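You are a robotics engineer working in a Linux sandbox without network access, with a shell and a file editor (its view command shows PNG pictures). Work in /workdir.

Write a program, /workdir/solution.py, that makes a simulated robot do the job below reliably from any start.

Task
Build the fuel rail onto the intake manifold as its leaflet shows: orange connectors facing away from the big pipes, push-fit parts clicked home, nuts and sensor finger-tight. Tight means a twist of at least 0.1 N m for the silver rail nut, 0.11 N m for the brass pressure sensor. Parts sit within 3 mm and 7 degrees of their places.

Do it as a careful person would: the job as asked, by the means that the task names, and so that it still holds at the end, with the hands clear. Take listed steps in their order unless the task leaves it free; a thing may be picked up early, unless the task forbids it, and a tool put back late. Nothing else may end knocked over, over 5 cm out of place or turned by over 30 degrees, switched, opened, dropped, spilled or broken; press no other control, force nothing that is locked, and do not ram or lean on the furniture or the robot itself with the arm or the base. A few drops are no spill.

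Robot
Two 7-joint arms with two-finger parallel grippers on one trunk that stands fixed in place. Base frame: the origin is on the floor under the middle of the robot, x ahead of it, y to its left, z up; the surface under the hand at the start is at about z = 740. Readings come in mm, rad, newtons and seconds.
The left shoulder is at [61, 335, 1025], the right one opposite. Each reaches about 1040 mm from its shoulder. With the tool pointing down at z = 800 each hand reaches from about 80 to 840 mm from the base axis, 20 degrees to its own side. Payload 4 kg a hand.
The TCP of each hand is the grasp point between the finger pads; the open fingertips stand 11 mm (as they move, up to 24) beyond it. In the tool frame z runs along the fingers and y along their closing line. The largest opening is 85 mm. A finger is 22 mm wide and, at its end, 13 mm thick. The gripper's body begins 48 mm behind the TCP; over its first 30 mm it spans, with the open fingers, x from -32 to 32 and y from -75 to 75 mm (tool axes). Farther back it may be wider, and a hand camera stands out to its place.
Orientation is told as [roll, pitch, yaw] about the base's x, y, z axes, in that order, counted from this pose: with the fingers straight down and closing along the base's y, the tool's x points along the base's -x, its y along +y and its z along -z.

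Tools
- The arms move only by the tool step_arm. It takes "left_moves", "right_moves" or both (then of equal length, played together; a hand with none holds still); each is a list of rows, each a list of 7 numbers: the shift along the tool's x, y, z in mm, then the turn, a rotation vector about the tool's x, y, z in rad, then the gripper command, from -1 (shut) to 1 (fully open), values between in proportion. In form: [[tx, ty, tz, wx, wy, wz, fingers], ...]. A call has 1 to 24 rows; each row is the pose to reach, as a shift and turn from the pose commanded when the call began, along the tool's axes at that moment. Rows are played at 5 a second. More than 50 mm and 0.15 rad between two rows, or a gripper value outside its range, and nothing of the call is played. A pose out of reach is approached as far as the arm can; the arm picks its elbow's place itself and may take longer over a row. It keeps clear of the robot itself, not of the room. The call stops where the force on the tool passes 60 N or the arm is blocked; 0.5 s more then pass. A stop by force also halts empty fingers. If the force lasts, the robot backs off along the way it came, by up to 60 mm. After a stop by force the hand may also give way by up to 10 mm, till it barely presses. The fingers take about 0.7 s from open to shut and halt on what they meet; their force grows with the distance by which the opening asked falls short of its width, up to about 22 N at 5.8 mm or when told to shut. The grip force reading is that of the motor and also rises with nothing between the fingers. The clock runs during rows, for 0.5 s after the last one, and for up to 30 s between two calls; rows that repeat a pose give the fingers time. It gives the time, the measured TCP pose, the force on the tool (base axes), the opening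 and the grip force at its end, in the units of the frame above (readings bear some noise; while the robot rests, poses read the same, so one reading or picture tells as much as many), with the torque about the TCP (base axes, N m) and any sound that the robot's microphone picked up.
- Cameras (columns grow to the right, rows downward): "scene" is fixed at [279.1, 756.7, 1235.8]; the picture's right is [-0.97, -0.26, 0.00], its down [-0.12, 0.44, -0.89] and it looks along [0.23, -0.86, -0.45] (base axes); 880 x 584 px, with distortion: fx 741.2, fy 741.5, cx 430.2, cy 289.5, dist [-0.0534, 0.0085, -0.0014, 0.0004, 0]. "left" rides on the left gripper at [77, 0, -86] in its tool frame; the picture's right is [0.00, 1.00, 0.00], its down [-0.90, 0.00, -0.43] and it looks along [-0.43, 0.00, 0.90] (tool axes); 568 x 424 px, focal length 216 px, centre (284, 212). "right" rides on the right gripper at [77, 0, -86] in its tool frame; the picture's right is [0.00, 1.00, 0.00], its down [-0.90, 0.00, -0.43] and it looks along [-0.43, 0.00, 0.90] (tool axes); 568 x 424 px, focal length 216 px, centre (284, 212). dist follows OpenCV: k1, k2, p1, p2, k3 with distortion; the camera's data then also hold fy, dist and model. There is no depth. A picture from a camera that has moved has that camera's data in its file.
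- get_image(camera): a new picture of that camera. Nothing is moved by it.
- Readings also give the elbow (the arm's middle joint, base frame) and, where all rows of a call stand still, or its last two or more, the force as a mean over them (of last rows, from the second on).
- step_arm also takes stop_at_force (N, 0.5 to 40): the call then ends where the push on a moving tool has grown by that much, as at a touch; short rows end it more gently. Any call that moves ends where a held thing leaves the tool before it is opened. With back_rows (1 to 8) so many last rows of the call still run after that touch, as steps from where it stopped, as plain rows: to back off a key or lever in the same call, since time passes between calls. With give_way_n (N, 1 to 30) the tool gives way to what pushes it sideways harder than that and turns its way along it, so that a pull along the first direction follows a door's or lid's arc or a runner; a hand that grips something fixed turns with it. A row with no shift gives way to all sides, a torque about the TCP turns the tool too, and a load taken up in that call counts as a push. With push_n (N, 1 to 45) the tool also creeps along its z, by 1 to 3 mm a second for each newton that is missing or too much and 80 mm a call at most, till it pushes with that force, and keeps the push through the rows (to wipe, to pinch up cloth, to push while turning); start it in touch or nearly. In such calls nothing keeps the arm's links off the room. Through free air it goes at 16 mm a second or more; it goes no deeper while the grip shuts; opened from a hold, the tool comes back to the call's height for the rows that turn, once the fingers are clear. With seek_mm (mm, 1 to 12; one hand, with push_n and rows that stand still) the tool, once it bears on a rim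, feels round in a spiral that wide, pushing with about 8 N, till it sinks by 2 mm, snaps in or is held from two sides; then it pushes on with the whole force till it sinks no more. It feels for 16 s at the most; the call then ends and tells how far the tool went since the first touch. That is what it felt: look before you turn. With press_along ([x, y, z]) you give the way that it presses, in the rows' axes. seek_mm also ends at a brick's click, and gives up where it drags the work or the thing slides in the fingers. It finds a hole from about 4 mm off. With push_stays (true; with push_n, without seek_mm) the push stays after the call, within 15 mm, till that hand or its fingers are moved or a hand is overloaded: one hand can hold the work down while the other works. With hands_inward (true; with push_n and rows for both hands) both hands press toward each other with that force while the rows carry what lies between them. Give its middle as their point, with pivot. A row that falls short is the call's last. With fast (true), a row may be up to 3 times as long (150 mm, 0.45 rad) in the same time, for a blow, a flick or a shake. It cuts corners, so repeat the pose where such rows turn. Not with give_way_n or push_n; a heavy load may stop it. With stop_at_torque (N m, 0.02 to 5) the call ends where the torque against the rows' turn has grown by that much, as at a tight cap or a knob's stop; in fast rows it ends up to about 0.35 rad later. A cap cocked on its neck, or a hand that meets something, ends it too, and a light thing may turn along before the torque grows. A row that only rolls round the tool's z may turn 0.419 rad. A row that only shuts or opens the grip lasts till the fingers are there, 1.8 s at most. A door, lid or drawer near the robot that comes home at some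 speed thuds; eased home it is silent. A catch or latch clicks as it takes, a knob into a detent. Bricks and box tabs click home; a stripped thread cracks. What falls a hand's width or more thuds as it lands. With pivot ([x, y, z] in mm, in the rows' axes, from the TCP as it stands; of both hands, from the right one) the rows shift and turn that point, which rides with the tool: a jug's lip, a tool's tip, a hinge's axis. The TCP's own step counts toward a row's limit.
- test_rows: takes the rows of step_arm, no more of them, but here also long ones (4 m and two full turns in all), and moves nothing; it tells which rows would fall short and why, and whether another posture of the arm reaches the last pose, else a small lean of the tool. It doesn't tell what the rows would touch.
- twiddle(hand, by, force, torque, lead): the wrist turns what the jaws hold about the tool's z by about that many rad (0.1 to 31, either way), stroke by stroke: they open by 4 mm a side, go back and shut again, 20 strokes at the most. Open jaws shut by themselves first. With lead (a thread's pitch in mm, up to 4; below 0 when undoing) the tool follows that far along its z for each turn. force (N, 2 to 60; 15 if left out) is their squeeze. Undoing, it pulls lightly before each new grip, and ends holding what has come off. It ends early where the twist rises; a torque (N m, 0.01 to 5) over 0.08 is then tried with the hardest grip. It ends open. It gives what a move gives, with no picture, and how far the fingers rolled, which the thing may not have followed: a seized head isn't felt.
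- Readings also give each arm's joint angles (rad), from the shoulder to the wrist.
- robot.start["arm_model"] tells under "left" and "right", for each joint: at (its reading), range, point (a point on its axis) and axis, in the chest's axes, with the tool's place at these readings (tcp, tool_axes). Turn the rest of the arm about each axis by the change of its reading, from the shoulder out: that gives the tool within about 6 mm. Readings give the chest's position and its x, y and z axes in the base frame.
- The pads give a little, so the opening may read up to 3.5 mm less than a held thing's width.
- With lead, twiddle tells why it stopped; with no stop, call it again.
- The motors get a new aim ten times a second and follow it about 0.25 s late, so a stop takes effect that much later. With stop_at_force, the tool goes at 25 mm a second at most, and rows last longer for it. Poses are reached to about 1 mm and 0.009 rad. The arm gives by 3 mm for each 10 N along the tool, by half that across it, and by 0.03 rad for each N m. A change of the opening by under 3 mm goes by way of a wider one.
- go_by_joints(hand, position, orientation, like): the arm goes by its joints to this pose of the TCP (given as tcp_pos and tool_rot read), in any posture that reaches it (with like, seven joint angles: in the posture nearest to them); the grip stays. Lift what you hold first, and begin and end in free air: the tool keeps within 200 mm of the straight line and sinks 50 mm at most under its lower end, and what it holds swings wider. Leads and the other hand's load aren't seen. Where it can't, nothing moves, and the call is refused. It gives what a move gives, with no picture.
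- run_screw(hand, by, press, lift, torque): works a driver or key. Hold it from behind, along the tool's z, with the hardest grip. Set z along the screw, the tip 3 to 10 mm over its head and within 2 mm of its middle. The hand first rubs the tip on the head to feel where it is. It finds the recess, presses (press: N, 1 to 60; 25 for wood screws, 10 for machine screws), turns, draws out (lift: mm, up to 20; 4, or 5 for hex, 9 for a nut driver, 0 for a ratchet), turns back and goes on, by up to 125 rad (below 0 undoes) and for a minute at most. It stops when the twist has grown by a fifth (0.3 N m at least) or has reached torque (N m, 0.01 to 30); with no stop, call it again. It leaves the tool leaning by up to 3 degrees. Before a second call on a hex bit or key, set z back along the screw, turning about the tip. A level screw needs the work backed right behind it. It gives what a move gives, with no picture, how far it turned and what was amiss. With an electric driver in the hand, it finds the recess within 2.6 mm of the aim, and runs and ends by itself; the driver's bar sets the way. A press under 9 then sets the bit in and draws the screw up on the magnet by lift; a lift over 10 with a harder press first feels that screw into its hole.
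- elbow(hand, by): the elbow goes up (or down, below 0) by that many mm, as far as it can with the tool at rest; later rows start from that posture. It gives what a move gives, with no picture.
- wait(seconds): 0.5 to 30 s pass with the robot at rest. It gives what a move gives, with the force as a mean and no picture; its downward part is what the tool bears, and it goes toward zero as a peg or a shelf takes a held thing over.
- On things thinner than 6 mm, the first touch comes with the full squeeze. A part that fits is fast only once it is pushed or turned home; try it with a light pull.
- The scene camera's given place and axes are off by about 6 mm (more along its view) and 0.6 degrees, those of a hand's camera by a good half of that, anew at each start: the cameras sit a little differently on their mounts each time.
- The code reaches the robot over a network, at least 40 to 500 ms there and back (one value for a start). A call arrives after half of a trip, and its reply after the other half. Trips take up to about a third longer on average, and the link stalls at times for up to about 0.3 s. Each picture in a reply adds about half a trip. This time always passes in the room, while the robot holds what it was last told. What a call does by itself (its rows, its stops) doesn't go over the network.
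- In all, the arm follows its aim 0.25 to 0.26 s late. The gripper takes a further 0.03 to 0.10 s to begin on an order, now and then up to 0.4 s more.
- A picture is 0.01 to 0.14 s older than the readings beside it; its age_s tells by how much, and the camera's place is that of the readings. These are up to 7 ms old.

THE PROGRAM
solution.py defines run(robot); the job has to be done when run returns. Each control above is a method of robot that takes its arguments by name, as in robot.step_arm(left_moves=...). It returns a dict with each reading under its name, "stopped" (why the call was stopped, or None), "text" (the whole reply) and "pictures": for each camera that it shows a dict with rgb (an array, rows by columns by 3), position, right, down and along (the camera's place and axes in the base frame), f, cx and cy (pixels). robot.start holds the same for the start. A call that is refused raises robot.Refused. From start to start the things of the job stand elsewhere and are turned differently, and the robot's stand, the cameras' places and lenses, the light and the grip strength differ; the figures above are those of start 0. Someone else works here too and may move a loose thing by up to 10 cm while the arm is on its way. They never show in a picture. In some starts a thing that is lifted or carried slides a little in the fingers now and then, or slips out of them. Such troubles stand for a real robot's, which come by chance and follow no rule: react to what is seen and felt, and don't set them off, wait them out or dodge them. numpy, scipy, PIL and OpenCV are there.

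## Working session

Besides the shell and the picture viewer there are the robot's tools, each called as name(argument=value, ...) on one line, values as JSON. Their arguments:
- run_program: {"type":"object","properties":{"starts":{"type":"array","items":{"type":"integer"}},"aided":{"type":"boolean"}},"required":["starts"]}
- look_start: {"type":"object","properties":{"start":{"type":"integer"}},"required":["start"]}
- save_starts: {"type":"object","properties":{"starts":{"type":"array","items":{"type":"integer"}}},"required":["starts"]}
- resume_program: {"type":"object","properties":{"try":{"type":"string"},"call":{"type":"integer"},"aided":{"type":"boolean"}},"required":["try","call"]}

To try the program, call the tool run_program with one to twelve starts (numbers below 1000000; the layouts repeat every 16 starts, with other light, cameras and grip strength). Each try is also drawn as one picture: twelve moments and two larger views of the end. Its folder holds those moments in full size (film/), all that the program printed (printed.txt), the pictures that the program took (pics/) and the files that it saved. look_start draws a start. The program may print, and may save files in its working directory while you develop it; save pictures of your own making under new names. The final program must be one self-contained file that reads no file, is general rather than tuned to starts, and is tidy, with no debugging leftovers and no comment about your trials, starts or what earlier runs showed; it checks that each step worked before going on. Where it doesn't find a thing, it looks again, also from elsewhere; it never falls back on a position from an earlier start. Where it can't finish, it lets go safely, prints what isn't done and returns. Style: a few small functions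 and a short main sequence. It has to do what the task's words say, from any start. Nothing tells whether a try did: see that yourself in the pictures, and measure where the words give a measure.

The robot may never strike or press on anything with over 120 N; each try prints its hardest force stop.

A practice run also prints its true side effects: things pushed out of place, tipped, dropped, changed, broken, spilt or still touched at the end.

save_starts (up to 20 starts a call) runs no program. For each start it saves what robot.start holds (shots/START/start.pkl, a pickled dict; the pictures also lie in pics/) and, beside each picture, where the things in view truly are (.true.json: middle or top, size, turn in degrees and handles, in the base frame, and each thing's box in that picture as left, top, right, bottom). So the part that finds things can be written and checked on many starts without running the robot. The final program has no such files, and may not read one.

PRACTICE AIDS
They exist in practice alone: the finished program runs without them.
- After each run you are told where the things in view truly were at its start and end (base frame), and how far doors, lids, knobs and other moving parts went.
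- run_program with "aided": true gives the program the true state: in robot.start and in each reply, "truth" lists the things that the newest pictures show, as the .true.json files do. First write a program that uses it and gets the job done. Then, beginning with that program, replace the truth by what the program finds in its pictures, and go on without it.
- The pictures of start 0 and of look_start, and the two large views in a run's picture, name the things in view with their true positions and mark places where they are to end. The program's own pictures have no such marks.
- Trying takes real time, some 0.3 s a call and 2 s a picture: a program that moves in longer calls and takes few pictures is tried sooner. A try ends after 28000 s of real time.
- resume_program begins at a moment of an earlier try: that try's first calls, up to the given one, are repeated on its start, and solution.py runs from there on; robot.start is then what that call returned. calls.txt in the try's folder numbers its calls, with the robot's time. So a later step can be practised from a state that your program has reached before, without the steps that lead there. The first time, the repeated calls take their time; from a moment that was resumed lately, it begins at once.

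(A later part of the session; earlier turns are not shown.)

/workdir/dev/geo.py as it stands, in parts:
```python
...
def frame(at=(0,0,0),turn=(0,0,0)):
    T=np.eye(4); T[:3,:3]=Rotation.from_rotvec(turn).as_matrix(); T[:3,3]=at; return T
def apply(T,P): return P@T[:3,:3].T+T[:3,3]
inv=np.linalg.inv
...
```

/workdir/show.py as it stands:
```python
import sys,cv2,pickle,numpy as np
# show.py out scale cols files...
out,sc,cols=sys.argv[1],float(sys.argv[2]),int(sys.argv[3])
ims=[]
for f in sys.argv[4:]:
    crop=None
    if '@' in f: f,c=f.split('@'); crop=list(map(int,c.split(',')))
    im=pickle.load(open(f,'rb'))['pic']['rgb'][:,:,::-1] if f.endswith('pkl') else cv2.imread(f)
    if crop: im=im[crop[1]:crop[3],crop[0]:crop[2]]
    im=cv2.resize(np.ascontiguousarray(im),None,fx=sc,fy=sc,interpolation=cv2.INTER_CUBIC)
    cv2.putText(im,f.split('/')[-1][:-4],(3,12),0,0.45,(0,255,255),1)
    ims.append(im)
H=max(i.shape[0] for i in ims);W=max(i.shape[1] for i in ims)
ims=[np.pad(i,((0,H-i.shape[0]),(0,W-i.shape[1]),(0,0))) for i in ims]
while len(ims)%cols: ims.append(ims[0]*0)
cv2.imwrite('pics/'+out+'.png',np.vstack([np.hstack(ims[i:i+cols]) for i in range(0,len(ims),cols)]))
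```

run_program(starts=[0,1,2])

```text
start 0: the program ran to its end; ended at 42 s after 30 calls; force stops 0; side effects: none; picture: runs/005_start0/film.png
truly, at the start (base frame, mm): intake manifold middle [550.0, 1.0, 803.0], turned -90.0 degrees; fuel rail middle [643.0, 3.0, 778.0], turned -90.0 degrees; injector grommet middle [381.0, 195.0, 747.0], turned 130.0 degrees; injector grommet middle [358.0, -10.0, 747.0], turned -179.0 degrees; injector grommet middle [432.0, -204.0, 747.0], turned 174.0 degrees; injector grommet middle [435.0, 254.0, 747.0], turned 137.0 degrees; rail spacer middle [362.0, -83.0, 760.0], turned -148.0 degrees; rail spacer middle [480.0, -284.0, 760.0], turned -66.0 degrees; brass pressure sensor middle [330.0, -221.0, 760.0], turned 144.0 degrees; red pulse damper middle [368.0, 144.0, 757.0], turned -89.0 degrees; fuel injector middle [360.0, 92.0, 748.0], turned 178.0 degrees; fuel injector middle [495.0, 240.0, 748.0], turned -167.0 degrees; fuel injector middle [322.0, 183.0, 748.0], turned -150.0 degrees; fuel injector middle [699.0, 7.0, 748.0], turned 0.0 degrees; silver rail nut middle [381.0, -201.0, 745.0], turned 9.0 degrees; yellow dust cap middle [478.0, -6.0, 749.0], turned 65.0 degrees
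truly, at the end (base frame, mm): intake manifold middle [550.0, 1.0, 803.0], turned -90.0 degrees; fuel rail middle [643.0, 3.0, 778.0], turned -90.0 degrees; injector grommet middle [381.0, 195.0, 747.0], turned 130.0 degrees; injector grommet middle [358.0, -10.0, 747.0], turned -179.0 degrees; injector grommet middle [432.0, -204.0, 747.0], turned 174.0 degrees; injector grommet middle [435.0, 254.0, 747.0], turned 137.0 degrees; rail spacer middle [362.0, -83.0, 760.0], turned -148.0 degrees; rail spacer middle [480.0, -284.0, 760.0], turned -66.0 degrees; brass pressure sensor middle [330.0, -221.0, 760.0], turned 144.0 degrees; red pulse damper middle [368.0, 144.0, 757.0], turned -89.0 degrees; fuel injector middle [360.0, 92.0, 748.0], turned 178.0 degrees; fuel injector middle [495.0, 240.0, 748.0], turned -167.0 degrees; fuel injector middle [322.0, 183.0, 748.0], turned -150.0 degrees; fuel injector middle [699.0, 7.0, 748.0], turned 0.0 degrees; silver rail nut middle [381.0, -201.0, 745.0], turned 9.0 degrees; yellow dust cap middle [478.0, -6.0, 749.0], turned 65.0 degrees
1000.9]\nright_tool_rot: [0.0, 0.0, 0.0]\nright_contact_force: [-0.1, -0.5, 0.2]\nright_moment: [0.05, 0.02, -0.03]\nright_gripper_width: 85.4\nright_gripper_force: 0.1\nright_joint angles: [-1.286, 0.524, -1.396, 1.787, 0.538, 1.297, 2.899]\nright_elbow: [108.6, -530.7, 1389.7]\nleft joints allow a turn about the tool's z of: [0.0, -6.283]\nchest position: [-0.0, 0.1, 1024.9]\nchest axes: [[1.0, 0.0, 0.0], [0.0, 1.0, 0.0], [0.0, 0.0, 1.0]]", 'left_tcp_pos': [480.4, 100.3, 950.1], 'left_tool_rot': [-0.002, -0.002, -1.447], 'left_contact_force': [-0.1, 0.3, -0.1], 'left_moment': [0.0, 0.02, 0.0], 'left_gripper_width': 85.0, 'left_gripper_force': 0.0, 'left_joint angles': [-0.08, 1.379,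 -2.042, 1.511, 1.382, 2.042, 3.065], 'left_elbow': [470.5, 376.8, 1109.9], 'left hand out of reach, approached as far as the arm can': 'row 4 (row 4: joint 6, 7 at its end (1 is at the shoulder); short by 0.0 mm and 0.157 rad)', "left joints allow a turn about the tool's z of": [0.0, -6.283]}
[-0.002, -0.004, 0.154] [-0.11, 0.742, -1.103, 1.518, 0.679, 1.3, 1.918] [335.9, 369.6, 1335.6] 9.2 [480.  100.2 950.1]
[-0.003, 0.002, 1.756] [0.586, 0.48, 0.133, 1.548, -0.068, 1.114, 0.948] [225.9, 226.3, 1396.0] 11.1 [479.6 100.1 949.8]
[0.004, 0.004, -2.927] [1.225, 0.805, 1.36, 1.574, -0.798, 1.412, -0.014] [173.0, 42.1, 1312.4] 13.1 [479.9  99.8 949.7]
[0.005, 0.002, -1.327] [1.255, 1.035, 1.684, 1.573, -1.031, 1.662, -1.438] [186.2, -13.5, 1234.3] 15.3 [479.8  99.9 950. ]
0 [-2.3  0.1 -0.4] [-5.  2.  5.] | 1 [1.  0.2 0.8] [3. 2. 3.] | 2 [ 0.6  0.1 -0.3] [3. 2. 3.] | 3 [ 0.3 -0.2  0.6] [-5.  0. -5.] | 4 [-0.1  0.3 -0.8] [ 4. -5.  2.] | [0.628, 0.62, 0.269, 1.497, -0.173, 1.045, -0.321] [264.9, 188.0, 1366.1]
0 [-1.9  0.1  1.2] [-5.  4.  0.] | 1 [-0.6 -0.6 -0.7] [ 5. -3.  0.] | 2 [ 0.  -0.2  0.5] [-2.  2. -2.] | 3 [ 1.5  0.1 -0.3] [-2.  0. -2.] | 4 [ 0.1 -0.1 -0.3] [-2.  0. -2.] | [0.981, 0.663, 0.234, 1.559, -0.18, 0.941, -0.686] [208.3, 120.1, 1358.0]
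0 [-1.2  0.8  2.3] [ 4. -2.  5.] | 1 [ 0.2 -0.1 -1. ] [ 3. -0. -3.] | 2 [-0.1  0.5  0. ] [-3. -2.  1.] | 3 [-0.1  0.4  1. ] [-3. -2.  1.] | 4 [ 0.1 -0.7 -0.3] [ 5. -0.  1.] | [0.387, 0.691, 0.276, 1.29, -0.182, 1.189, -0.103] [309.8, 232.8, 1346.5]
0 [0.5 0.9 0.2] [-5.  7.  1.] | 1 [-0.1 -0.7  0. ] [-4. -2.  2.] | 2 [-0.4  0.1 -0.1] [ 5. -0. -7.] | 3 [-0.3  0.   0.2] [ 5. -0.  1.] | 4 [ 0.6  0.4 -0.1] [-4. -2.  2.] | [0.377, 0.707, 0.265, 1.325, -0.192, 1.133, -0.091] [317.4, 233.2, 1344.1]
real 1797838402.1887693 48.41440415382385

start 1: the program ran to its end; ended at 42 s after 30 calls; force stops 0; side effects: none; picture: runs/005_start1/film.png
truly, at the start (base frame, mm): intake manifold middle [482.0, 152.0, 803.0], turned -90.0 degrees; fuel rail middle [593.0, 153.0, 778.0], turned -90.0 degrees; injector grommet middle [321.0, 224.0, 747.0], turned 59.0 degrees; injector grommet middle [296.0, 167.0, 747.0], turned 128.0 degrees; injector grommet middle [319.0, -9.0, 751.0], turned -169.0 degrees; injector grommet middle [481.0, -61.0, 747.0], turned -80.0 degrees; rail spacer middle [366.0, -56.0, 760.0], turned -111.0 degrees; rail spacer middle [298.0, 354.0, 760.0], turned -10.0 degrees; brass pressure sensor middle [302.0, 395.0, 760.0], turned -173.0 degrees; red pulse damper middle [317.0, 18.0, 760.0], turned -1.0 degrees; fuel injector middle [367.0, 400.0, 748.0], turned -172.0 degrees; fuel injector middle [303.0, 285.0, 748.0], turned -103.0 degrees; fuel injector middle [405.0, 240.0, 782.0], turned -160.0 degrees; fuel injector middle [412.0, 126.0, 748.0], turned 14.0 degrees; silver rail nut middle [443.0, -59.0, 745.0], turned -140.0 degrees; yellow dust cap middle [305.0, 62.0, 747.0], turned -166.0 degrees
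truly, at the end (base frame, mm): intake manifold middle [482.0, 152.0, 803.0], turned -90.0 degrees; fuel rail middle [593.0, 153.0, 778.0], turned -90.0 degrees; injector grommet middle [321.0, 224.0, 747.0], turned 59.0 degrees; injector grommet middle [296.0, 167.0, 747.0], turned 128.0 degrees; injector grommet middle [319.0, -9.0, 751.0], turned -169.0 degrees; injector grommet middle [481.0, -61.0, 747.0], turned -80.0 degrees; rail spacer middle [366.0, -56.0, 760.0], turned -111.0 degrees; rail spacer middle [298.0, 354.0, 760.0], turned -10.0 degrees; brass pressure sensor middle [302.0, 395.0, 760.0], turned -173.0 degrees; red pulse damper middle [317.0, 18.0, 760.0], turned -1.0 degrees; fuel injector middle [367.0, 400.0, 748.0], turned -172.0 degrees; fuel injector middle [303.0, 285.0, 748.0], turned -103.0 degrees; fuel injector middle [405.0, 240.0, 782.0], turned -160.0 degrees; fuel injector middle [412.0, 126.0, 748.0], turned 14.0 degrees; silver rail nut middle [443.0, -59.0, 745.0], turned -140.0 degrees; yellow dust cap middle [305.0, 62.0, 747.0], turned -166.0 degrees
gripper_force: 0.1\nleft_joint angles: [-0.017, 0.637, -0.867, 1.52, 0.508, 1.216, -1.271]\nleft_elbow: [307.2, 343.4, 1366.1]\nright_tcp_pos: [399.5, -450.0, 1000.3]\nright_tool_rot: [0.0, 0.0, 0.0]\nright_contact_force: [0.7, -0.1, 0.0]\nright_moment: [0.03, 0.01, -0.01]\nright_gripper_width: 85.2\nright_gripper_force: 0.1\nright_joint angles: [-1.218, 0.393, -1.183, 1.792, 0.387, 1.218, 3.065]\nright_elbow: [104.9, -478.7, 1414.8]\nleft joints allow a turn about the tool's z of: [4.887, -3.142]\nchest position: [-0.0, 0.1, 1024.7]\nchest axes: [[1.0, 0.0, 0.0], [0.0, 1.0, 0.0], [0.0, 0.0, 1.0]]", 'left_tcp_pos': [480.4, 101.3, 950.7], 'left_tool_rot': [0.002, 0.003, -2.801],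 'left_contact_force': [-0.4, -0.3, -0.3], 'left_moment': [0.02, -0.06, -0.01], 'left_gripper_width': 85.1, 'left_gripper_force': 0.1, 'left_joint angles': [-0.017, 0.637, -0.867, 1.52, 0.508, 1.216, -1.271], 'left_elbow': [307.2, 343.4, 1366.1], "left joints allow a turn about the tool's z of": [4.887, -3.142]}
[0.002, 0.004, -1.203] [0.735, 0.497, 0.36, 1.546, -0.182, 1.133, -2.278] [213.7, 198.4, 1393.0] 12.7 [480.   99.6 949.3]
[0.002, -0.004, 0.401] [1.216, 1.213, 1.909, 1.571, -1.19, 1.883, -3.065] [210.0, -35.4, 1169.6] 15.1 [479.5 100.1 949.2]
[-0.005, 0.002, 0.463] [1.162, 1.33, 2.065, 1.578, -1.3, 2.051, -3.063] [236.2, -40.4, 1121.0] 16.7 [479.  101.9 949.4]
[-0.005, 0.002, 0.463] [1.164, 1.33, 2.066, 1.583, -1.299, 2.051, -3.058] [234.1, -39.8, 1120.0] 17.5 [477.8 102.9 949.2]
0 [0.4 0.4 0.3] [3. 2. 2.] | 1 [-1.1 -0.7  0. ] [4. 2. 5.] | 2 [0.6 0.7 0.1] [-5. -4. -3.] | 3 [ 0.5 -0.4  0. ] [-5.  2. -4.] | 4 [-0.5 -0.2 -0.1] [4. 2. 5.] | [0.677, 0.63, 0.354, 1.492, -0.232, 1.066, -0.276] [258.3, 175.7, 1364.6]
0 [ 0.4  1.4 -0.2] [ 2. -3.  0.] | 1 [ 0.2 -0.9  0.1] [ 2. -3.  0.] | 2 [-0.6 -0.5  0.2] [-7.  5.  0.] | 3 [-0.6  0.5 -0.2] [ 2. -4.  0.] | 4 [0.5 0.6 0.2] [ 2. -4.  0.] | [1.035, 0.668, 0.318, 1.562, -0.236, 0.948, -0.641] [197.4, 106.3, 1356.0]
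0 [ 0.6 -1.6 -1.6] [ 0.  7. -3.] | 1 [ 0.4  0.2 -0.7] [ 2. -3. -2.] | 2 [-0.4  0.4  0.5] [-5.  3.  5.] | 3 [-0.1 -0.6 -0.3] [ 5. -0. -7.] | 4 [0.  0.7 0.9] [0. 0. 7.] | [0.426, 0.693, 0.358, 1.295, -0.241, 1.194, -0.061] [308.8, 223.4, 1344.1]
0 [ 0.4 -0.4  0.4] [-0. -2. -4.] | 1 [ 0.2  0.5 -0.4] [ 2. -2. -2.] | 2 [-0.3 -0.4  0.4] [-9. -1.  7.] | 3 [-0.5  0.2 -0.9] [ 2.  7. -2.] | 4 [0.6 0.  0.2] [-0. -2. -2.] | [0.422, 0.714, 0.347, 1.325, -0.246, 1.141, -0.049] [313.7, 220.2, 1343.3]
real 1797838402.0551386 49.02563714981079

start 2: the program ran to its end; ended at 38 s after 30 calls; force stops 0; side effects: none; picture: runs/005_start2/film.png
truly, at the start (base frame, mm): intake manifold middle [487.0, -1.0, 803.0], turned -90.0 degrees; fuel rail middle [618.0, 30.0, 766.0], turned 99.0 degrees; injector grommet middle [275.0, 194.0, 747.0], turned -7.0 degrees; injector grommet middle [286.0, 76.0, 747.0], turned -175.0 degrees; injector grommet middle [295.0, 118.0, 747.0], turned 153.0 degrees; injector grommet middle [263.0, 264.0, 747.0], turned -78.0 degrees; rail spacer middle [336.0, 136.0, 760.0], turned 66.0 degrees; rail spacer middle [282.0, -198.0, 760.0], turned -95.0 degrees; brass pressure sensor middle [374.0, -165.0, 760.0], turned 127.0 degrees; red pulse damper middle [272.0, 135.0, 757.0], turned 47.0 degrees; fuel injector middle [346.0, 239.0, 748.0], turned 37.0 degrees; fuel injector middle [426.0, 254.0, 754.0], turned -16.0 degrees; fuel injector middle [445.0, 221.0, 748.0], turned 177.0 degrees; fuel injector middle [315.0, -37.0, 748.0], turned 21.0 degrees; silver rail nut middle [324.0, -168.0, 745.0], turned 17.0 degrees; yellow dust cap middle [441.0, -248.0, 749.0], turned -28.0 degrees
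truly, at the end (base frame, mm): intake manifold middle [487.0, -1.0, 803.0], turned -90.0 degrees; fuel rail middle [618.0, 30.0, 766.0], turned 99.0 degrees; injector grommet middle [275.0, 194.0, 747.0], turned -7.0 degrees; injector grommet middle [286.0, 76.0, 747.0], turned -175.0 degrees; injector grommet middle [295.0, 118.0, 747.0], turned 153.0 degrees; injector grommet middle [263.0, 264.0, 747.0], turned -78.0 degrees; rail spacer middle [336.0, 136.0, 760.0], turned 66.0 degrees; rail spacer middle [282.0, -198.0, 760.0], turned -95.0 degrees; brass pressure sensor middle [374.0, -165.0, 760.0], turned 127.0 degrees; red pulse damper middle [272.0, 135.0, 757.0], turned 47.0 degrees; fuel injector middle [346.0, 239.0, 748.0], turned 37.0 degrees; fuel injector middle [426.0, 254.0, 754.0], turned -16.0 degrees; fuel injector middle [445.0, 221.0, 748.0], turned 177.0 degrees; fuel injector middle [315.0, -37.0, 748.0], turned 21.0 degrees; silver rail nut middle [324.0, -168.0, 745.0], turned 17.0 degrees; yellow dust cap middle [441.0, -248.0, 749.0], turned -28.0 degrees
.2, -448.9, 999.0]\nright_tool_rot: [0.0, 0.0, 0.0]\nright_contact_force: [0.3, -0.3, -0.7]\nright_moment: [0.03, 0.01, -0.02]\nright_gripper_width: 85.3\nright_gripper_force: 0.1\nright_joint angles: [-1.246, 0.422, -1.246, 1.801, 0.424, 1.229, 3.019]\nright_elbow: [103.2, -491.4, 1411.8]\nleft joints allow a turn about the tool's z of: [0.0, -6.283]\nchest position: [-0.0, -0.1, 1024.8]\nchest axes: [[1.0, 0.0, 0.0], [0.0, 1.0, 0.0], [0.0, 0.0, 1.0]]", 'left_tcp_pos': [477.8, 100.6, 948.9], 'left_tool_rot': [0.002, 0.0, -1.459], 'left_contact_force': [-0.5, -0.2, -0.8], 'left_moment': [0.02, -0.02, 0.03], 'left_gripper_width': 85.3, 'left_gripper_force': 0.1, 'left_joint angles': [-0.079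, 1.384, -2.049, 1.525, 1.386, 2.047, 3.061], 'left_elbow': [472.3, 375.8, 1108.9], 'left hand out of reach, approached as far as the arm can': 'row 4 (row 4: joint 6, 7 at its end (1 is at the shoulder); short by 3.0 mm and 0.14 rad)', "left joints allow a turn about the tool's z of": [0.0, -6.283]}
[-0.002, 0.0, 0.141] [-0.11, 0.738, -1.101, 1.524, 0.672, 1.297, 1.929] [336.8, 371.7, 1340.7] 8.5 [477.4 100.4 949.2]
[0.002, 0.004, 1.74] [0.571, 0.48, 0.106, 1.552, -0.059, 1.114, 0.953] [228.4, 230.6, 1397.3] 10.3 [477.1  99.3 949.3]
[0.003, 0.009, -2.941] [1.236, 0.796, 1.354, 1.585, -0.789, 1.4, -0.007] [170.2, 47.5, 1316.2] 12.3 [477.5  99.6 950. ]
[0.006, 0.0, -1.337] [1.262, 1.03, 1.682, 1.583, -1.026, 1.655, -1.429] [181.6, -12.3, 1237.1] 14.5 [477.   99.4 949. ]
0 [-0.1  0.7 -0.9] [0. 7. 1.] | 1 [0.2 0.2 0.5] [-3. -4.  2.] | 2 [ 0.  -0.7  0. ] [-3. -4.  2.] | 3 [0.7 0.3 0.2] [ 0.  5. -7.] | 4 [-0.1 -0.1  0. ] [ 5. -5.  1.] | [0.639, 0.62, 0.284, 1.496, -0.182, 1.049, -0.314] [261.4, 187.6, 1366.3]
0 [-2.9 -1.9  0.8] [-2. -2.  2.] | 1 [1.3 0.2 0.4] [-5.  2.  2.] | 2 [0.6 0.1 0.4] [ 4. -2. -7.] | 3 [ 0.6  0.4 -0.6] [7. 7. 2.] | 4 [ 0.1  0.8 -0.3] [-5.  2.  1.] | [0.988, 0.661, 0.248, 1.564, -0.194, 0.937, -0.675] [207.6, 116.3, 1351.4]
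0 [-0.9  1.  -1. ] [-5. -3. -0.] | 1 [ 0.4 -0.1  0.2] [ 7. -2.  0.] | 2 [ 0.7 -0.1  0.5] [-5.  0.  2.] | 3 [-0.2  0.6  0.6] [ 3. -2.  0.] | 4 [ 0.  -0.7  0.2] [-3.  0.  2.] | [0.37, 0.686, 0.251, 1.293, -0.175, 1.183, -0.106] [314.2, 236.1, 1345.4]
0 [ 0.3  0.5 -1.2] [-3.  0. -0.] | 1 [ 0.1 -0.4  0. ] [ 5. -3. -9.] | 2 [-0.2 -0.3  0. ] [-2.  6.  7.] | 3 [-0.2 -0.3  0.2] [ 7.  2. -2.] | 4 [-0.1 -0.3  0.3] [-5. -4. -2.] | [0.367, 0.703, 0.244, 1.328, -0.18, 1.127, -0.098] [320.0, 234.6, 1344.0]
real 1797838402.0274158 46.350616216659546
```

```bash
cd /workdir; ls runs; tail -qn1 runs/00[5-7]*/printed.txt; head -c 3500 runs/005*/printed.txt
```

```text
002_start1
003_start0
004_start0
005_start0
005_start1
005_start2
real 1797838402.1887693 48.41440415382385
real 1797838402.0551386 49.02563714981079
real 1797838402.0274158 46.350616216659546
==> runs/005_start0/printed.txt <==
mv r 5 p [ 400.7 -451.1 1000.9] err [ 0.7 -1.1  0.9] [0. 0. 2.] F [0.6, 0.3, 0.7] w 85.4  t 2.5 real 2.8
mv l 2 p [480.  100.9 951.6] err [0.  0.9 1.6] [ 2. -2.  2.] F [-0.5, -0.5, 0.3] w 85.0  t 3.7 real 1.4
{'stopped': None, 'text': 'left hand would fall short: row 2, 3, 4 (row 2: joint 6, 7 at its end (1 is at the shoulder); short by 2.0 mm and 1.047 rad; no clear posture reaches the last pose from here)', 'left hand would fall short': 'row 2, 3, 4 (row 2: joint 6, 7 at its end (1 is at the shoulder); short by 2.0 mm and 1.047 rad; no clear posture reaches the last pose from here)', 'pictures': {}} 1.540346384048462
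{'stopped': None, 'text': 'every row is in reach', 'every row is in reach': '', 'pictures': {}}
{'stopped': None, 'text': "t: 7.2\nleft_tcp_pos: [480.4, 100.3, 950.1]\nleft_tool_rot: [-0.002, -0.002, -1.447]\nleft_contact_force: [-0.1, 0.3, -0.1]\nleft_moment: [0.0, 0.02, 0.0]\nleft_gripper_width: 85.0\nleft_gripper_force: 0.0\nleft_joint angles: [-0.08, 1.379, -2.042, 1.511, 1.382, 2.042, 3.065]\nleft_elbow: [470.5, 376.8, 1109.9]\nleft hand out of reach, approached as far as the arm can: row 4 (row 4: joint 6, 7 at its end (1 is at the shoulder); short by 0.0 mm and 0.157 rad)\nright_tcp_pos: [400.8, -451.2, 1000.9]\nright_tool_rot: [0.0, 0.0, 0.0]\nright_contact_force: [-0.1, -0.5, 0.2]\nright_moment: [0.05, 0.02, -0.03]\nright_gripper_width: 85.4\nright_gripper_force: 0.1\nright_joint angles: [-1.286, 0.524, -1.396, 1.787, 0.538, 1.297, 2.899]\nright_elbow: [108.6, -530.7, 1389.7]\nleft joints allow a turn about the tool's z of: [0.0, -6.283]\nchest position: [-0.0, 0.1, 1024.9]\nchest axes: [[1.0, 0.0, 0.0], [0.0, 1.0, 0.0], [0.0, 0.0, 1.0]]", 'left_tcp_pos': [480.4, 100.3, 950.1], 'left_tool_rot': [-0.002, -0.002, -1.447], 'left_contact_force': [-0.1, 0.3, -0.1], 'left_moment': [0.0, 0.02, 0.0], 'left_gripper_width': 85.0, 'left_gripper_force': 0.0, 'left_joint angles': [-0.08, 1.379, -2.042, 1.511, 1.382, 2.042, 3.065], 'left_elbow': [470.5, 376.8, 1109.9], 'left hand out of reach, approached as far as the arm can': 'row 4 (row 4: joint 6, 7 at its end (1 is at the shoulder); short by 0.0 mm and 0.157 rad)', "left joints allow a turn about the tool's z of": [0.0, -6.283]}
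[-0.002, -0.004, 0.154] [-0.11, 0.742, -1.103, 1.518, 0.679, 1.3, 1.918] [335.9, 369.6, 1335.6] 9.2 [480.  100.2 950.1]
[-0.003, 0.002, 1.756] [0.586, 0.48, 0.133, 1.548, -0.068, 1.114, 0.948] [225.9, 226.3, 1396.0] 11.1 [479.6 100.1 949.8]
[0.004, 0.004, -2.927] [1.225, 0.805, 1.36, 1.574, -0.798, 1.412, -0.014] [173.0, 42.1, 1312.4] 13.1 [479.9  99.8 949.7]
[0.005, 0.002, -1.327] [1.255, 1.035, 1.684, 1.573, -1.031, 1.662, -1.438] [186.2, -13.5, 1234.3] 15.3 [479.8  99.9 950. ]
0 [-2.3  0.1 -0.4] [-5.  2.  5.] | 1 [1.  0.2 0.8] [3. 2. 3.] | 2 [ 0.6  0.1 -0.3] [3. 2. 3.] | 3 [ 0.3 -0.2  0.6] [-5.  0. -5.] | 4 [-0.1  0.3 -0.8] [ 4. -5.  2.] | [0.628, 0.62, 0.269, 1.497, -0.173, 1.045, -0.321] [264.9, 188.0, 1366.1]
0 [-1.9  0.1  1.2] [-5.  4.  0.] | 1 [-0.6 -0.6 -0.7] [ 5. -3.  0.] | 2 [ 0.  -0.2  0.5] [-2.  2. -2.] | 3 [ 1.5  0.1 -0.3] [-2.  0. -2.] | 4 [ 0.1 -0.1 -0.3] [-2.  0. -2.] | [0.981, 0.663, 0.234, 1.559, -0.18, 0.941, -0.686] [208.3, 120.1, 1358.0]
0 [-1.2  0.8  2.3] [ 4. -2.  5.] | 1 [ 0.2 -0.1 -1. ] [ 3. -0. -3.] | 2 [-0.1  0.5  0. ] [-3. -2.  1.] | 3 [-0.1  0.4  1. ] [-3. -2.  1.] | 4 [ 0.1 -0.7 -0.3] [ 5. -0.  1.] | [0.387, 0.691, 0.276, 1.29, -0.182, 1.189, -0.103] [309.8, 232.8, 1346.5]
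0 [0.5 0.9 0.2] [-5.  7.  1.] | 1 [-0.1 -0.7
==> runs/005_start1/printed.txt <==
mv r 10 p [ 399.8 -450.8  999.9] err [-0.2 -0.8 -0.1] [ 2. -2.  0.] F [0.6, 0.2, -0.1] w 85.2  t 4.3 real 5.0
mv l 8 p [481.1 100.7 950.3] err [1.1 0.7 0.3] [0. 0. 0.] F [-0.2, -0.5, 0.2] w 85.1  t 7.3 real 2.4
{'stopped': None, 'text': 'left hand would fall short: row 3, 4 (row 3: joint 6, 7 at its end (1 is at the shoulder); short by 2.0 mm and 1.536 rad; no clear posture reaches the last pose from here)', 'left hand would fall short': 'row 3, 4 (row 3: joint 6, 7 at its end (1 is at the shoulder); short by 2.0 mm and 1.536 rad; no clear posture reaches the last pose from here)', 'pictures': {}} 2.313946485519409
{'stopped': None, 'text': 'left hand would fall short: row 1, 2 (row 1: joint 6, 7 at its end (1 is at the shoulder); short by 1.0 mm and 2.548 rad; another posture of the arm reaches the last pose)', 'left hand would fall short': 'row 1, 2 (row 1: joint 6, 7 at its end (1 is at the shoulder); short by 1.0 mm and 2.548 rad; another posture of the arm reaches the last pose)', 'pictures': {}}
{'stopped': None, 'text': "t: 10.1\nleft_tcp_pos: [480.4, 101.3, 950.7]\nleft_tool_rot: [0.002, 0.003, -2.801]\nleft_contact_force: [-0.4, -0.3, -0.3]\nleft_moment: [0.02, -0.06, -0.01]\nleft_gripper_width: 85.1\nleft_gripper_force: 0.1\nleft_joint angles: [-0.017, 0.637, -0.867, 1.52, 0.508, 1.216, -1.271]\nleft_elbow: [307.2, 343.4, 1366.1]\nright_tcp_pos: [399.5, -450.0, 1000.3]\nright_tool_rot: [0.0, 0.0, 0.0]\nright_contact_force: [0.7, -0.1, 0.0]\nright_moment: [0.03, 0.01, -0.01]\nright_gripper_width: 85.2\nright_gripper_force: 0.1\nright_joint angles: [-1.218, 0.393, -1.183, 1.792, 0.387, 1.218, 3.065]\nright_elbow: [104.9, -478.7, 1414.8]\nleft joints allow a turn about the tool's z of: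 [4.887, -3.142]\nchest position: [-0.0, 0.1, 1024.7]\nchest axes: [[1.0, 0.0, 0.0], [0.0, 1.0, 0.0], [0.0, 0.0, 1.0]]", 'left_tcp_pos': [480.4, 101.3, 950.7], 'left_tool_rot': [0.002, 0.003, -2.801], 'left_contact_force': [-0.4, -0.3, -0.3], 'left_moment': [0.02, -0.06, -0.01], 'left_gripper_width': 85.1, 'left_gripper_force': 0.1, 'left_joint angles': [-0.017, 0.637, -0.867, 1.52, 0.508, 1.216, -1.271], 'left_elbow': [307.2, 343.4, 1366.1], "left joints allow a turn about the tool's z of": [4.887, -3.142]}
[0.002, 0.004, -1.203] [0.735, 0.497, 0.36, 1.546, -0.182, 1.133, -2.278] [213.7, 198.4, 1393.0] 12.7 [480.   99.6 949.3]
[0.002, -0.004, 0.401] [1.216, 1.213, 1.909, 1.571, -1.19, 1.883, -3.065] [210.0, -35.4, 1169.6] 15.1 [479.5 100.1 949.2]
[-0.005, 0.002, 0.463] [1.162, 1.33, 2.065, 1.578, -1.3, 2.051, -3.063] [236.2, -40.4, 1121.0] 16.7 [479.  101.9 949.4]
[-0.005, 0.002, 0.463] [1.164, 1.33, 2.066, 1.583, -1.299, 2.051, -3.058] [234.1, -39.8, 1120.0] 17.5 [477.8 102.9 949.2]
0 [0.4 0.4 0.3] [3. 2. 2.] | 1 [-1.1 -0.7  0. ] [4. 2. 5.] | 2 [0.6 0.7 0.1] [-5. -4. -3.] | 3 [ 0.5 -0.4  0. ] [-5.  2. -4.] | 4 [-0.5 -0.2 -0.1] [4. 2. 5.] | [0.677, 0.63, 0.354, 1.492, -0.232, 1.066, -0.276] [258.3, 175.7, 1364.6]
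0 [ 0.4  1.4 -0.2] [ 2. -3.  0.] | 1 [ 0.2 -0.9  0.1] [ 2. -3.  0.] | 2 [-0.6 -0.5  0.2] [-7.  5.  0.] | 3 [-0.6  0.5 -0.2] [ 2. -4.  0.] | 4 [0.5 0.6 0.2] [ 2. -4.  0.] | [1.035, 0.668, 0.318, 1.562, -0.236, 0.948, -0.641] [197.4, 106.3, 1356.0]
0 [ 0.6 -1.6 -1.6] [ 0.  7. -3.] | 1 [ 0.4  0.2 -0.7] [ 2. -3. -2.] | 2 [-0.4  0.4  0.5] [-5.  3.  5.] | 3 [-0.1 -0.6 -0.3] [ 5. -0. -7.] | 4 [0.  0.7 0.9] [0. 0. 7.] | [0.426, 0.693, 0.358, 1.295, -0.241, 1.194, -0.061] [308.8, 223.4, 1344.1]
0 [ 0.4 -0.4  0.4] [-0. -2. -4.] | 1 [ 0.2  0.5 -0.4] 
==> runs/005_start2/printed.txt <==
mv r 7 p [ 397.6 -449.7  997.7] err [-2.4  0.3 -2.3] [ 2. -3.  2.] F [-0.9, 1.1, -0.5] w 85.3  t 2.1 real 2.1
mv l 3 p [479.1 101.5 948.2] err [-0.9  1.5 -1.8] [4. 0. 0.] F [-0.4, 0.2, -0.4] w 85.3  t 3.5 real 1.7
{'stopped': None, 'text': 'left hand would fall short: row 2, 3, 4 (row 2: joint 6, 7 at its end (1 is at the shoulder); short by 2.0 mm and 1.047 rad; no clear posture reaches the last pose from here)', 'left hand would fall short': 'row 2, 3, 4 (row 2: joint 6, 7 at its end (1 is at the shoulder); short by 2.0 mm and 1.047 rad; no clear posture reaches the last pose from here)', 'pictures': {}} 1.647888422012329
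{'stopped': None, 'text': 'every row is in reach', 'every row is in reach': '', 'pictures': {}}
{'stopped': None, 'text': "t: 6.4\nleft_tcp_pos: [477.8, 100.6, 948.9]\nleft_tool_rot: [0.002, 0.0, -1.459]\nleft_contact_force: [-0.5, -0.2, -0.8]\nleft_moment: [0.02, -0.02, 0.03]\nleft_gripper_width: 85.3\nleft_gripper_force: 0.1\nleft_joint angles: [-0.079, 1.384, -2.049, 1.525, 1.386, 2.047, 3.061]\nleft_elbow: [472.3, 375.8, 1108.9]\nleft hand out of reach, approached as far as the arm can: row 4 (row 4: joint 6, 7 at its end (1 is at the shoulder); short by 3.0 mm and 0.14 rad)\nright_tcp_pos: [398.2, -448.9, 999.0]\nright_tool_rot: [0.0, 0.0, 0.0]\nright_contact_force: [0.3, -0.3, -0.7]\nright_moment: [0.03, 0.01, -0.02]\nright_gripper_width: 85.3\nright_gripper_force: 0.1\nright_joint angles: [-1.246, 0.422, -1.246, 1.801, 0.424, 1.229, 3.019]\nright_elbow: [103.2, -491.4, 1411.8]\nleft joints allow a turn about the tool's z of: [0.0, -6.283]\nchest position: [-0.0, -0.1, 1024.8]\nchest axes: [[1.0, 0.0, 0.0], [0.0, 1.0, 0.0], [0.0, 0.0, 1.0]]", 'left_tcp_pos': [477.8, 100.6, 948.9], 'left_tool_rot': [0.002, 0.0, -1.459], 'left_contact_force': [-0.5, -0.2, -0.8], 'left_moment': [0.02, -0.02, 0.03], 'left_gripper_width': 85.3, 'left_gripper_force': 0.1, 'left_joint angles': [-0.079, 1.384, -2.049, 1.525, 1.386, 2.047, 3.061], 'left_elbow': [472.3, 375.8, 1108.9], 'left hand out of reach, approached as far as the arm can': 'row 4 (row 4: joint 6, 7 at its end (1 is at the shoulder); short by 3.0 mm and 0.14 rad)', "left joints allow a turn about the tool's z of": [0.0, -6.283]}
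[-0.002, 0.0, 0.141] [-0.11, 0.738, -1.101, 1.524, 0.672, 1.297, 1.929] [336.8, 371.7, 1340.7] 8.5 [477.4 100.4 949.2]
[0.002, 0.004, 1.74] [0.571, 0.48, 0.106, 1.552, -0.059, 1.114, 0.953] [228.4, 230.6, 1397.3] 10.3 [477.1  99.3 949.3]
[0.003, 0.009, -2.941] [1.236, 0.796, 1.354, 1.585, -0.789, 1.4, -0.007] [170.2, 47.5, 1316.2] 12.3 [477.5  99.6 950. ]
[0.006, 0.0, -1.337] [1.262, 1.03, 1.682, 1.583, -1.026, 1.655, -1.429] [181.6, -12.3, 1237.1] 14.5 [477.   99.4 949. ]
0 [-0.1  0.7 -0.9] [0. 7. 1.] | 1 [0.2 0.2 0.5] [-3. -4.  2.] | 2 [ 0.  -0.7  0. ] [-3. -4.  2.] | 3 [0.7 0.3 0.2] [ 0.  5. -7.] | 4 [-0.1 -0.1  0. ] [ 5. -5.  1.] | [0.639, 0.62, 0.284, 1.496, -0.182, 1.049, -0.314] [261.4, 187.6, 1366.3]
0 [-2.9 -1.9  0.8] [-2. -2.  2.] | 1 [1.3 0.2 0.4] [-5.  2.  2.] | 2 [0.6 0.1 0.4] [ 4. -2. -7.] | 3 [ 0.6  0.4 -0.6] [7. 7. 2.] | 4 [ 0.1  0.8 -0.3] [-5.  2.  1.] | [0.988, 0.661, 0.248, 1.564, -0.194, 0.937, -0.675] [207.6, 116.3, 1351.4]
0 [-0.9  1.  -1. ] [-5. -3. -0.] | 1 [ 0.4 -0.1  0.2] [ 7. -2.  0.] | 2 [ 0.7 -0.1  0.5] [-5.  0.  2.] | 3 [-0.2  0.6  0.6] [ 3. -2.  0.] | 4 [ 0.  -0.7  0.2] [-3.  0.  2.] | [0.37, 0.686, 0.251, 1.293, -0.175, 1.183, -0.106] [314.2, 236.1, 1345.4]
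0 [ 0.3  0.5 -1.2] [-3.  0. -0.] | 1 [ 0.1 -0.4  0. ] 
```

```bash
cd /workdir
cat > dev/arm.py <<'E'
DOWN=np.diag([-1.,1,-1])
def wrap(a): return (a+np.pi)%(2*np.pi)-np.pi
def rotvec(R): return Rotation.from_matrix(R).as_rotvec()
def tool(at,heading,lean=(0,0)):
    """Tool pose: camera towards `heading`, then the hand's back leaning by `lean` (rad) towards x, y."""
    return frame(at,(-lean[1],lean[0],0))@frame(turn=(0,0,heading))@frame(turn=(np.pi,0,0))
def coords(T):
    back=-T[:3,2]; lean=back[:2]*np.arccos(np.clip(back[2],-1,1))/(np.hypot(*back[:2])+1e-12)
    x=frame(turn=(lean[1],-lean[0],0))[:3,:3]@T[:3,0]
    return np.r_[T[:3,3],np.arctan2(x[1],x[0]),lean]
def shifted(T,d): return frame(d)@T
def tip(width): return 24-.93*(57-np.sqrt(57**2-(width/2-5)**2))
LOG=open('log.txt','w',buffering=1)
def log(*a): print(*[np.round(x,2).tolist() if isinstance(x,np.ndarray) else round(x,3) if isinstance(x,float) else x for x in a],file=LOG)
class Arm:
    def __init__(s,robot,side):
        s.robot,s.side=robot,side; m=robot.start['arm_model'][side] if 'arm_model' in robot.start else None
        s.sign=1 if side=='left' else -1
        s.shoulder=np.array([60,335*s.sign,1025.]); s.note(robot.start); s.opening=85 if s.width>80 else 0
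    def note(s,r):
        s.reply=r; k=s.side+'_'
        s.pose=frame(r[k+'tcp_pos']); s.pose[:3,:3]=Rotation.from_euler('xyz',r[k+'tool_rot']).as_matrix()@DOWN
        s.width,s.force,s.joints=r[k+'gripper_width'],np.array(r[k+'contact_force']),r[k+'joint angles']
        ex={a:b for a,b in r.items() if not(a.startswith(('left_','right_','chest')) or 'joints allow' in a or a in('text','pictures','truth','t','arm_model')) and b is not None}
        log(s.side[0],r['t'],coords(s.pose),'w',s.width,r[k+'gripper_force'],'F',s.force,'M',r[k+'moment'],ex or '')
        return r
    def bearing(s,T):
        d=apply(T,np.array([0,0,-310.]))-s.shoulder; return np.arctan2(d[1],d[0])
    def play(s,poses,**kw):
        rows=[[*map(float,np.r_[D[:3,3],rotvec(D[:3,:3])]),s.opening/42.5-1] for D in(inv(s.pose)@T for T in poses)]
        return s.note(s.robot.step_arm(**{s.side+'_moves':rows},**kw))
    def go(s,*goals,step=45,**kw):
        a=coords(s.pose); mid=s.bearing(s.pose)-s.sign*s.joints[6]; a[3]=mid+wrap(a[3]-mid); path=[]
        for T in goals:
            b=coords(T); mid=s.bearing(T); b[3]=mid+wrap(b[3]-mid)
            n=int(max(np.linalg.norm((b-a)[:3])/step,(abs(b[3]-a[3])+np.hypot(*(b-a)[4:]))/.125))+1
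            path+=[a+(b-a)*k/n for k in range(1,n+1)]; a=b
        while path:
            n=1
            while n<min(24,len(path)) and abs(path[n][3]-path[0][3])+np.hypot(*(path[n]-path[0])[4:])<2: n+=1
            r=s.play([tool(q[:3],q[3],q[4:]) for q in path[:n]],**kw); path=path[n:]
            if r['stopped']: break
        return r
    def settle(s,T,tol=.4,tries=4):
        for _ in range(tries):
            d=T[:3,3]-s.pose[:3,3]
            if np.hypot(*d[:2])<tol and abs(d[2])<1: break
            s.play([shifted(s.pose,.8*d)] if np.linalg.norm(rotvec(T[:3,:3].T@s.pose[:3,:3]))<.009 else [T])
    def travel(s,T,z=930):
        up=lambda T:shifted(T,(0,0,max(0,z-T[2,3])))
        s.go(up(s.pose),up(T),T)
    def grip(s,w):
        s.opening=w; return s.play([s.pose])
    def look(s,tag):
        r=s.robot.get_image(camera=s.side); pic=r['pictures'][s.side]
        pickle.dump(dict(pic=pic,pose=s.pose,truth=r.get('truth'),w=s.width,other=[a.pose for a in ARMS]),open(tag+'.pkl','wb'))
        return pic
ARMS=[]
E
cat > dev/x3.py <<'E'
def run(robot):
    L,R=Arm(robot,'left'),Arm(robot,'right'); ARMS.extend([L,R])
    R.go(tool((380,-480,1060),0)); L.go(tool((480,120,950),-.5))
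    # calibration views for the left
    for k,(p,h,l) in enumerate([((400,50,900),0,(0,0)),((440,130,900),-1.57,(0,0)),((440,0,900),1.4,(0,0)),((480,60,900),0,(-.4,0)),((400,60,910),0,(.35,0))]):
        L.go(tool(p,h,l)); L.look('cL%d'%k)
    L.go(tool((400,250,1000),0))
    for k,(p,h,l) in enumerate([((400,0,900),0,(0,0)),((440,100,900),-1.3,(0,0)),((440,-40,900),1.57,(0,0)),((480,20,900),0,(-.4,0)),((400,20,910),0,(.35,0))]):
        R.go(tool(p,h,l)); R.look('cR%d'%k)
    R.go(tool((430,-250,1000),0))
    # touch the table with shut fingers
    L.grip(0); L.travel(tool((385,40,775),0)); L.go(tool((385,40,755),0),stop_at_force=4,step=3); log('touch')
    def present(tag,hs=(0,1.57)):
        L.go(shifted(L.pose,(0,0,100)),tool((430,60,1000),0))
        for k,h in enumerate(hs):
            L.go(tool((430,60,1000),h))
            for j,(d,z) in enumerate([(110,965)] if tag!='hand' else [(170,1020)]):
                T=tool((0,0,0),1.57,(0,-1.1)); T=shifted(T,np.array([430,60-d,z+25])-apply(T,np.array([77,0,-86.])))
                T=tool((0,0,0),0,(0,-1.45)); T=shifted(T,np.array([430+15,60-d,z])-apply(T,np.array([77,0,-86.])))
                if tag=='hand': T=shifted(T,(30,0,0))
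                if k==0: R.go(shifted(T,(0,-100,0)),T)
                R.look(f'{tag}{k}')
        R.go(shifted(R.pose,(0,-150,0)))
    L.grip(28); present('hand',(0,1.57))
    for tag,x,y,z,h,w in [('grommet',358,-10,752,0,32),('spacer',362,-83,770,0,32),('damper',368,144,759,-1.2,48),('cap',478,-6,752,0,30),('nut',381,-201,744,0,30)][:4]:
        L.grip(w); T=tool((x,y,z-6+24),h); L.travel(shifted(T,(0,0,40))); L.go(T); L.settle(T); L.grip(0); log(tag); T=L.pose
        if tag=='damper': R.go(tool((430,-250,1000),0))
        present(tag,(0,1.3)); L.look(tag+'own')
        L.travel(shifted(T,(0,0,20))); L.go(shifted(T,(0,0,-3)),stop_at_force=4); L.grip(w); L.go(shifted(T,(0,0,60)))
E
cat dev/geo.py dev/arm.py dev/x3.py > solution.py
```

```text
(no output)
```

run_program(starts=[0])

```text
start 0: the program crashed; ended at 120 s after 63 calls; force stops 0; side effects: none; picture: runs/006_start0/film.png
truly, at the start (base frame, mm): intake manifold middle [550.0, 1.0, 803.0], turned -90.0 degrees; fuel rail middle [643.0, 3.0, 778.0], turned -90.0 degrees; injector grommet middle [381.0, 195.0, 747.0], turned 130.0 degrees; injector grommet middle [358.0, -10.0, 747.0], turned -179.0 degrees; injector grommet middle [432.0, -204.0, 747.0], turned 174.0 degrees; injector grommet middle [435.0, 254.0, 747.0], turned 137.0 degrees; rail spacer middle [362.0, -83.0, 760.0], turned -148.0 degrees; rail spacer middle [480.0, -284.0, 760.0], turned -66.0 degrees; brass pressure sensor middle [330.0, -221.0, 760.0], turned 144.0 degrees; red pulse damper middle [368.0, 144.0, 757.0], turned -89.0 degrees; fuel injector middle [360.0, 92.0, 748.0], turned 178.0 degrees; fuel injector middle [495.0, 240.0, 748.0], turned -167.0 degrees; fuel injector middle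 [322.0, 183.0, 748.0], turned -150.0 degrees; fuel injector middle [699.0, 7.0, 748.0], turned 0.0 degrees; silver rail nut middle [381.0, -201.0, 745.0], turned 9.0 degrees; yellow dust cap middle [478.0, -6.0, 749.0], turned 65.0 degrees
truly, at the end (base frame, mm): intake manifold middle [550.0, 1.0, 803.0], turned -90.0 degrees; fuel rail middle [643.0, 3.0, 778.0], turned -90.0 degrees; injector grommet middle [381.0, 195.0, 747.0], turned 130.0 degrees; injector grommet middle [358.0, -10.0, 747.0], turned -180.0 degrees; injector grommet middle [432.0, -204.0, 747.0], turned 174.0 degrees; injector grommet middle [435.0, 254.0, 747.0], turned 137.0 degrees; rail spacer middle [362.0, -83.0, 760.0], turned -148.0 degrees; rail spacer middle [480.0, -284.0, 760.0], turned -66.0 degrees; brass pressure sensor middle [330.0, -221.0, 760.0], turned 144.0 degrees; red pulse damper middle [368.0, 144.0, 757.0], turned -89.0 degrees; fuel injector middle [360.0, 92.0, 748.0], turned 178.0 degrees; fuel injector middle [495.0, 240.0, 748.0], turned -167.0 degrees; fuel injector middle [322.0, 183.0, 748.0], turned -150.0 degrees; fuel injector middle [699.0, 7.0, 748.0], turned 0.0 degrees; silver rail nut middle [381.0, -201.0, 745.0], turned 9.0 degrees; yellow dust cap middle [478.0, -6.0, 749.0], turned 65.0 degrees
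Traceback (most recent call last):
  File "solution.py", line 193, in run
    L.grip(w); T=tool((x,y,z-6+24),h); L.travel(shifted(T,(0,0,40))); L.go(T); L.settle(T); L.grip(0); log(tag); T=L.pose
                                                                               ~~~~~~~~^^^
  File "solution.py", line 157, in settle
    s.play([shifted(s.pose,.8*d)] if np.linalg.norm(rotvec(T[:3,:3].T@s.pose[:3,:3]))<.009 else [T])
    ~~~~~~^^^^^^^^^^^^^^^^^^^^^^^^^^^^^^^^^^^^^^^^^^^^^^^^^^^^^^^^^^^^^^^^^^^^^^^^^^^^^^^^^^^^^^^^^^
  File "solution.py", line 140, in play
    return s.note(s.robot.step_arm(**{s.side+'_moves':rows},**kw))
                  ~~~~~~~~~~~~~~~~^^^^^^^^^^^^^^^^^^^^^^^^^^^^^^^
Refused: row 1 steps farther than a row can; nothing moved
```

```bash
cd /workdir; tail -n +17 runs/006_start0/log.txt | cut -c1-260 | sed 's/ M \[[^]]*\]//'; python3 show.py v 1.3 2 runs/006_start0/{hand0,hand1,grommet0,grommet1}.pkl
```

```text
r 49.9 [440.0, -39.9, 899.6, 1.57, 0.0, 0.0] w 85.4 0.2 F [0.9, 0.3, -0.7] 
r 54.3 [480.6, 20.6, 901.2, -0.01, -0.4, 0.0] w 85.4 0.1 F [1.0, -0.4, 0.7] 
r 57.0 [399.5, 18.7, 909.4, 0.01, 0.35, 0.0] w 85.4 0.0 F [-0.5, 0.3, 0.3] 
r 60.4 [428.8, -249.2, 1000.6, -0.0, 0.0, 0.01] w 85.4 0.1 F [-0.6, 0.3, -0.3] 
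l 63.0 [398.8, 249.5, 1001.3, -0.0, 0.01, 0.01] w 0.2 18.8 F [-0.8, 0.4, 0.7] 
l 65.7 [389.2, 42.2, 773.4, 0.0, 0.0, -0.0] w 0.2 18.0 F [-0.2, -0.8, 0.4] 
l 67.7 [385.6, 40.6, 763.9, 0.0, -0.0, -0.0] w 0.2 17.7 F [-0.1, 0.5, 0.1] {'stopped': "stopped in row 6 (left hand): the force on the tool changed by as much as was asked; the commanded pose now lies on the row's line, as far along as th
touch
l 69.0 [385.0, 41.2, 763.9, 0.0, -0.0, -0.0] w 28.1 0.1 F [0.3, -1.3, 0.4] 
l 71.4 [430.0, 59.2, 1001.2, -0.0, -0.0, -0.0] w 28.1 0.1 F [-0.1, 0.4, -1.1] 
l 72.4 [430.4, 60.2, 999.4, 0.0, 0.0, 0.0] w 28.1 0.1 F [0.9, 0.2, -0.6] 
r 76.2 [398.6, -25.0, 1010.3, -0.0, 0.0, -1.45] w 85.4 0.0 F [0.0, 0.6, -0.8] 
l 80.0 [430.0, 59.5, 999.1, 1.57, -0.0, 0.0] w 28.1 0.0 F [-0.3, -0.9, 0.0] 
r 82.0 [397.6, -175.9, 1010.4, -0.0, -0.01, -1.45] w 85.4 0.0 F [0.3, 0.4, -0.3] 
l 83.2 [430.1, 59.4, 999.2, 1.57, -0.0, 0.0] w 31.9 0.1 F [0.0, 0.7, -1.2] 
l 87.4 [358.5, -11.2, 808.9, 0.0, -0.0, -0.0] w 31.9 0.1 F [0.6, 0.5, -0.2] 
l 88.4 [358.3, -9.6, 769.7, 0.0, -0.0, -0.0] w 31.9 0.0 F [0.4, 0.0, 0.2] 
l 89.4 [358.2, -9.5, 769.8, 0.0, -0.0, 0.0] w 31.9 0.1 F [0.5, -0.1, 0.6] 
l 90.3 [358.3, -9.6, 771.0, 0.0, -0.0, 0.0] w 31.9 0.0 F [0.4, 0.6, 0.0] 
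l 91.3 [357.2, -9.6, 770.7, 0.0, -0.0, -0.0] w 31.9 0.0 F [-0.5, -1.1, -0.9] 
l 92.3 [358.3, -9.4, 770.0, 0.0, -0.0, 0.0] w 31.9 0.1 F [0.6, -0.1, 0.5] 
l 93.5 [358.3, -9.3, 769.9, 0.0, -0.0, 0.0] w 17.0 21.9 F [0.1, -0.4, -0.3] 
grommet
l 95.7 [428.0, 60.2, 1002.0, 0.0, 0.0, -0.0] w 17.0 21.4 F [0.6, 0.8, 0.4] 
l 96.7 [431.3, 59.6, 999.2, -0.0, -0.0, -0.0] w 17.0 22.3 F [0.4, 0.1, 0.0] 
r 99.6 [365.2, 37.9, 955.1, 0.0, 0.01, -1.45] w 85.4 0.0 F [0.5, -0.3, 0.1] 
l 103.0 [430.4, 60.1, 999.4, 1.3, 0.0, 0.0] w 17.0 21.8 F [0.4, 0.2, -0.2] 
r 105.9 [366.5, -112.9, 956.3, 0.0, 0.01, -1.45] w 85.4 0.1 F [-1.0, 0.7, -0.1] 
l 110.4 [358.3, -9.0, 789.5, 0.01, 0.0, 0.0] w 17.0 22.1 F [0.1, 0.5, -0.6] 
l 112.4 [358.7, -9.8, 769.2, -0.0, -0.0, 0.0] w 17.0 22.1 F [0.3, 0.3, -0.6] {'stopped': "stopped in row 1 (left hand): the force on the tool changed by as much as was asked; the commanded pose now lies on the row's line, as far along as t
l 113.6 [358.7, -9.7, 769.1, -0.0, -0.0, 0.0] w 32.4 0.0 F [-0.4, 0.2, -0.7] 
l 114.8 [358.6, -8.9, 830.8, 0.01, -0.01, 0.01] w 32.4 0.0 F [0.7, -0.6, 0.0] 
l 115.7 [358.6, -8.6, 830.1, 0.01, -0.01, 0.0] w 32.4 0.0 F [-1.0, 0.1, 0.2] 
l 118.2 [375.5, -82.1, 862.2, 0.02, -0.01, 0.07] w 35.3 3.2 F [10.5, 13.2, 27.6] {'left hand out of reach, approached as far as the arm can': 'row 8 (row 8: the arm would meet the other arm; short by 16.0 mm and 0.0 rad)'}
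l 119.4 [376.0, -83.0, 851.4, 0.02, -0.01, 0.08] w 32.6 0.4 F [-4.2, 1.9, 3.7] {'stopped': 'stopped in row 2 (right hand): the arm was blocked (hand on the other arm); the commanded pose is now the measured one', 'left hand out of reach
```

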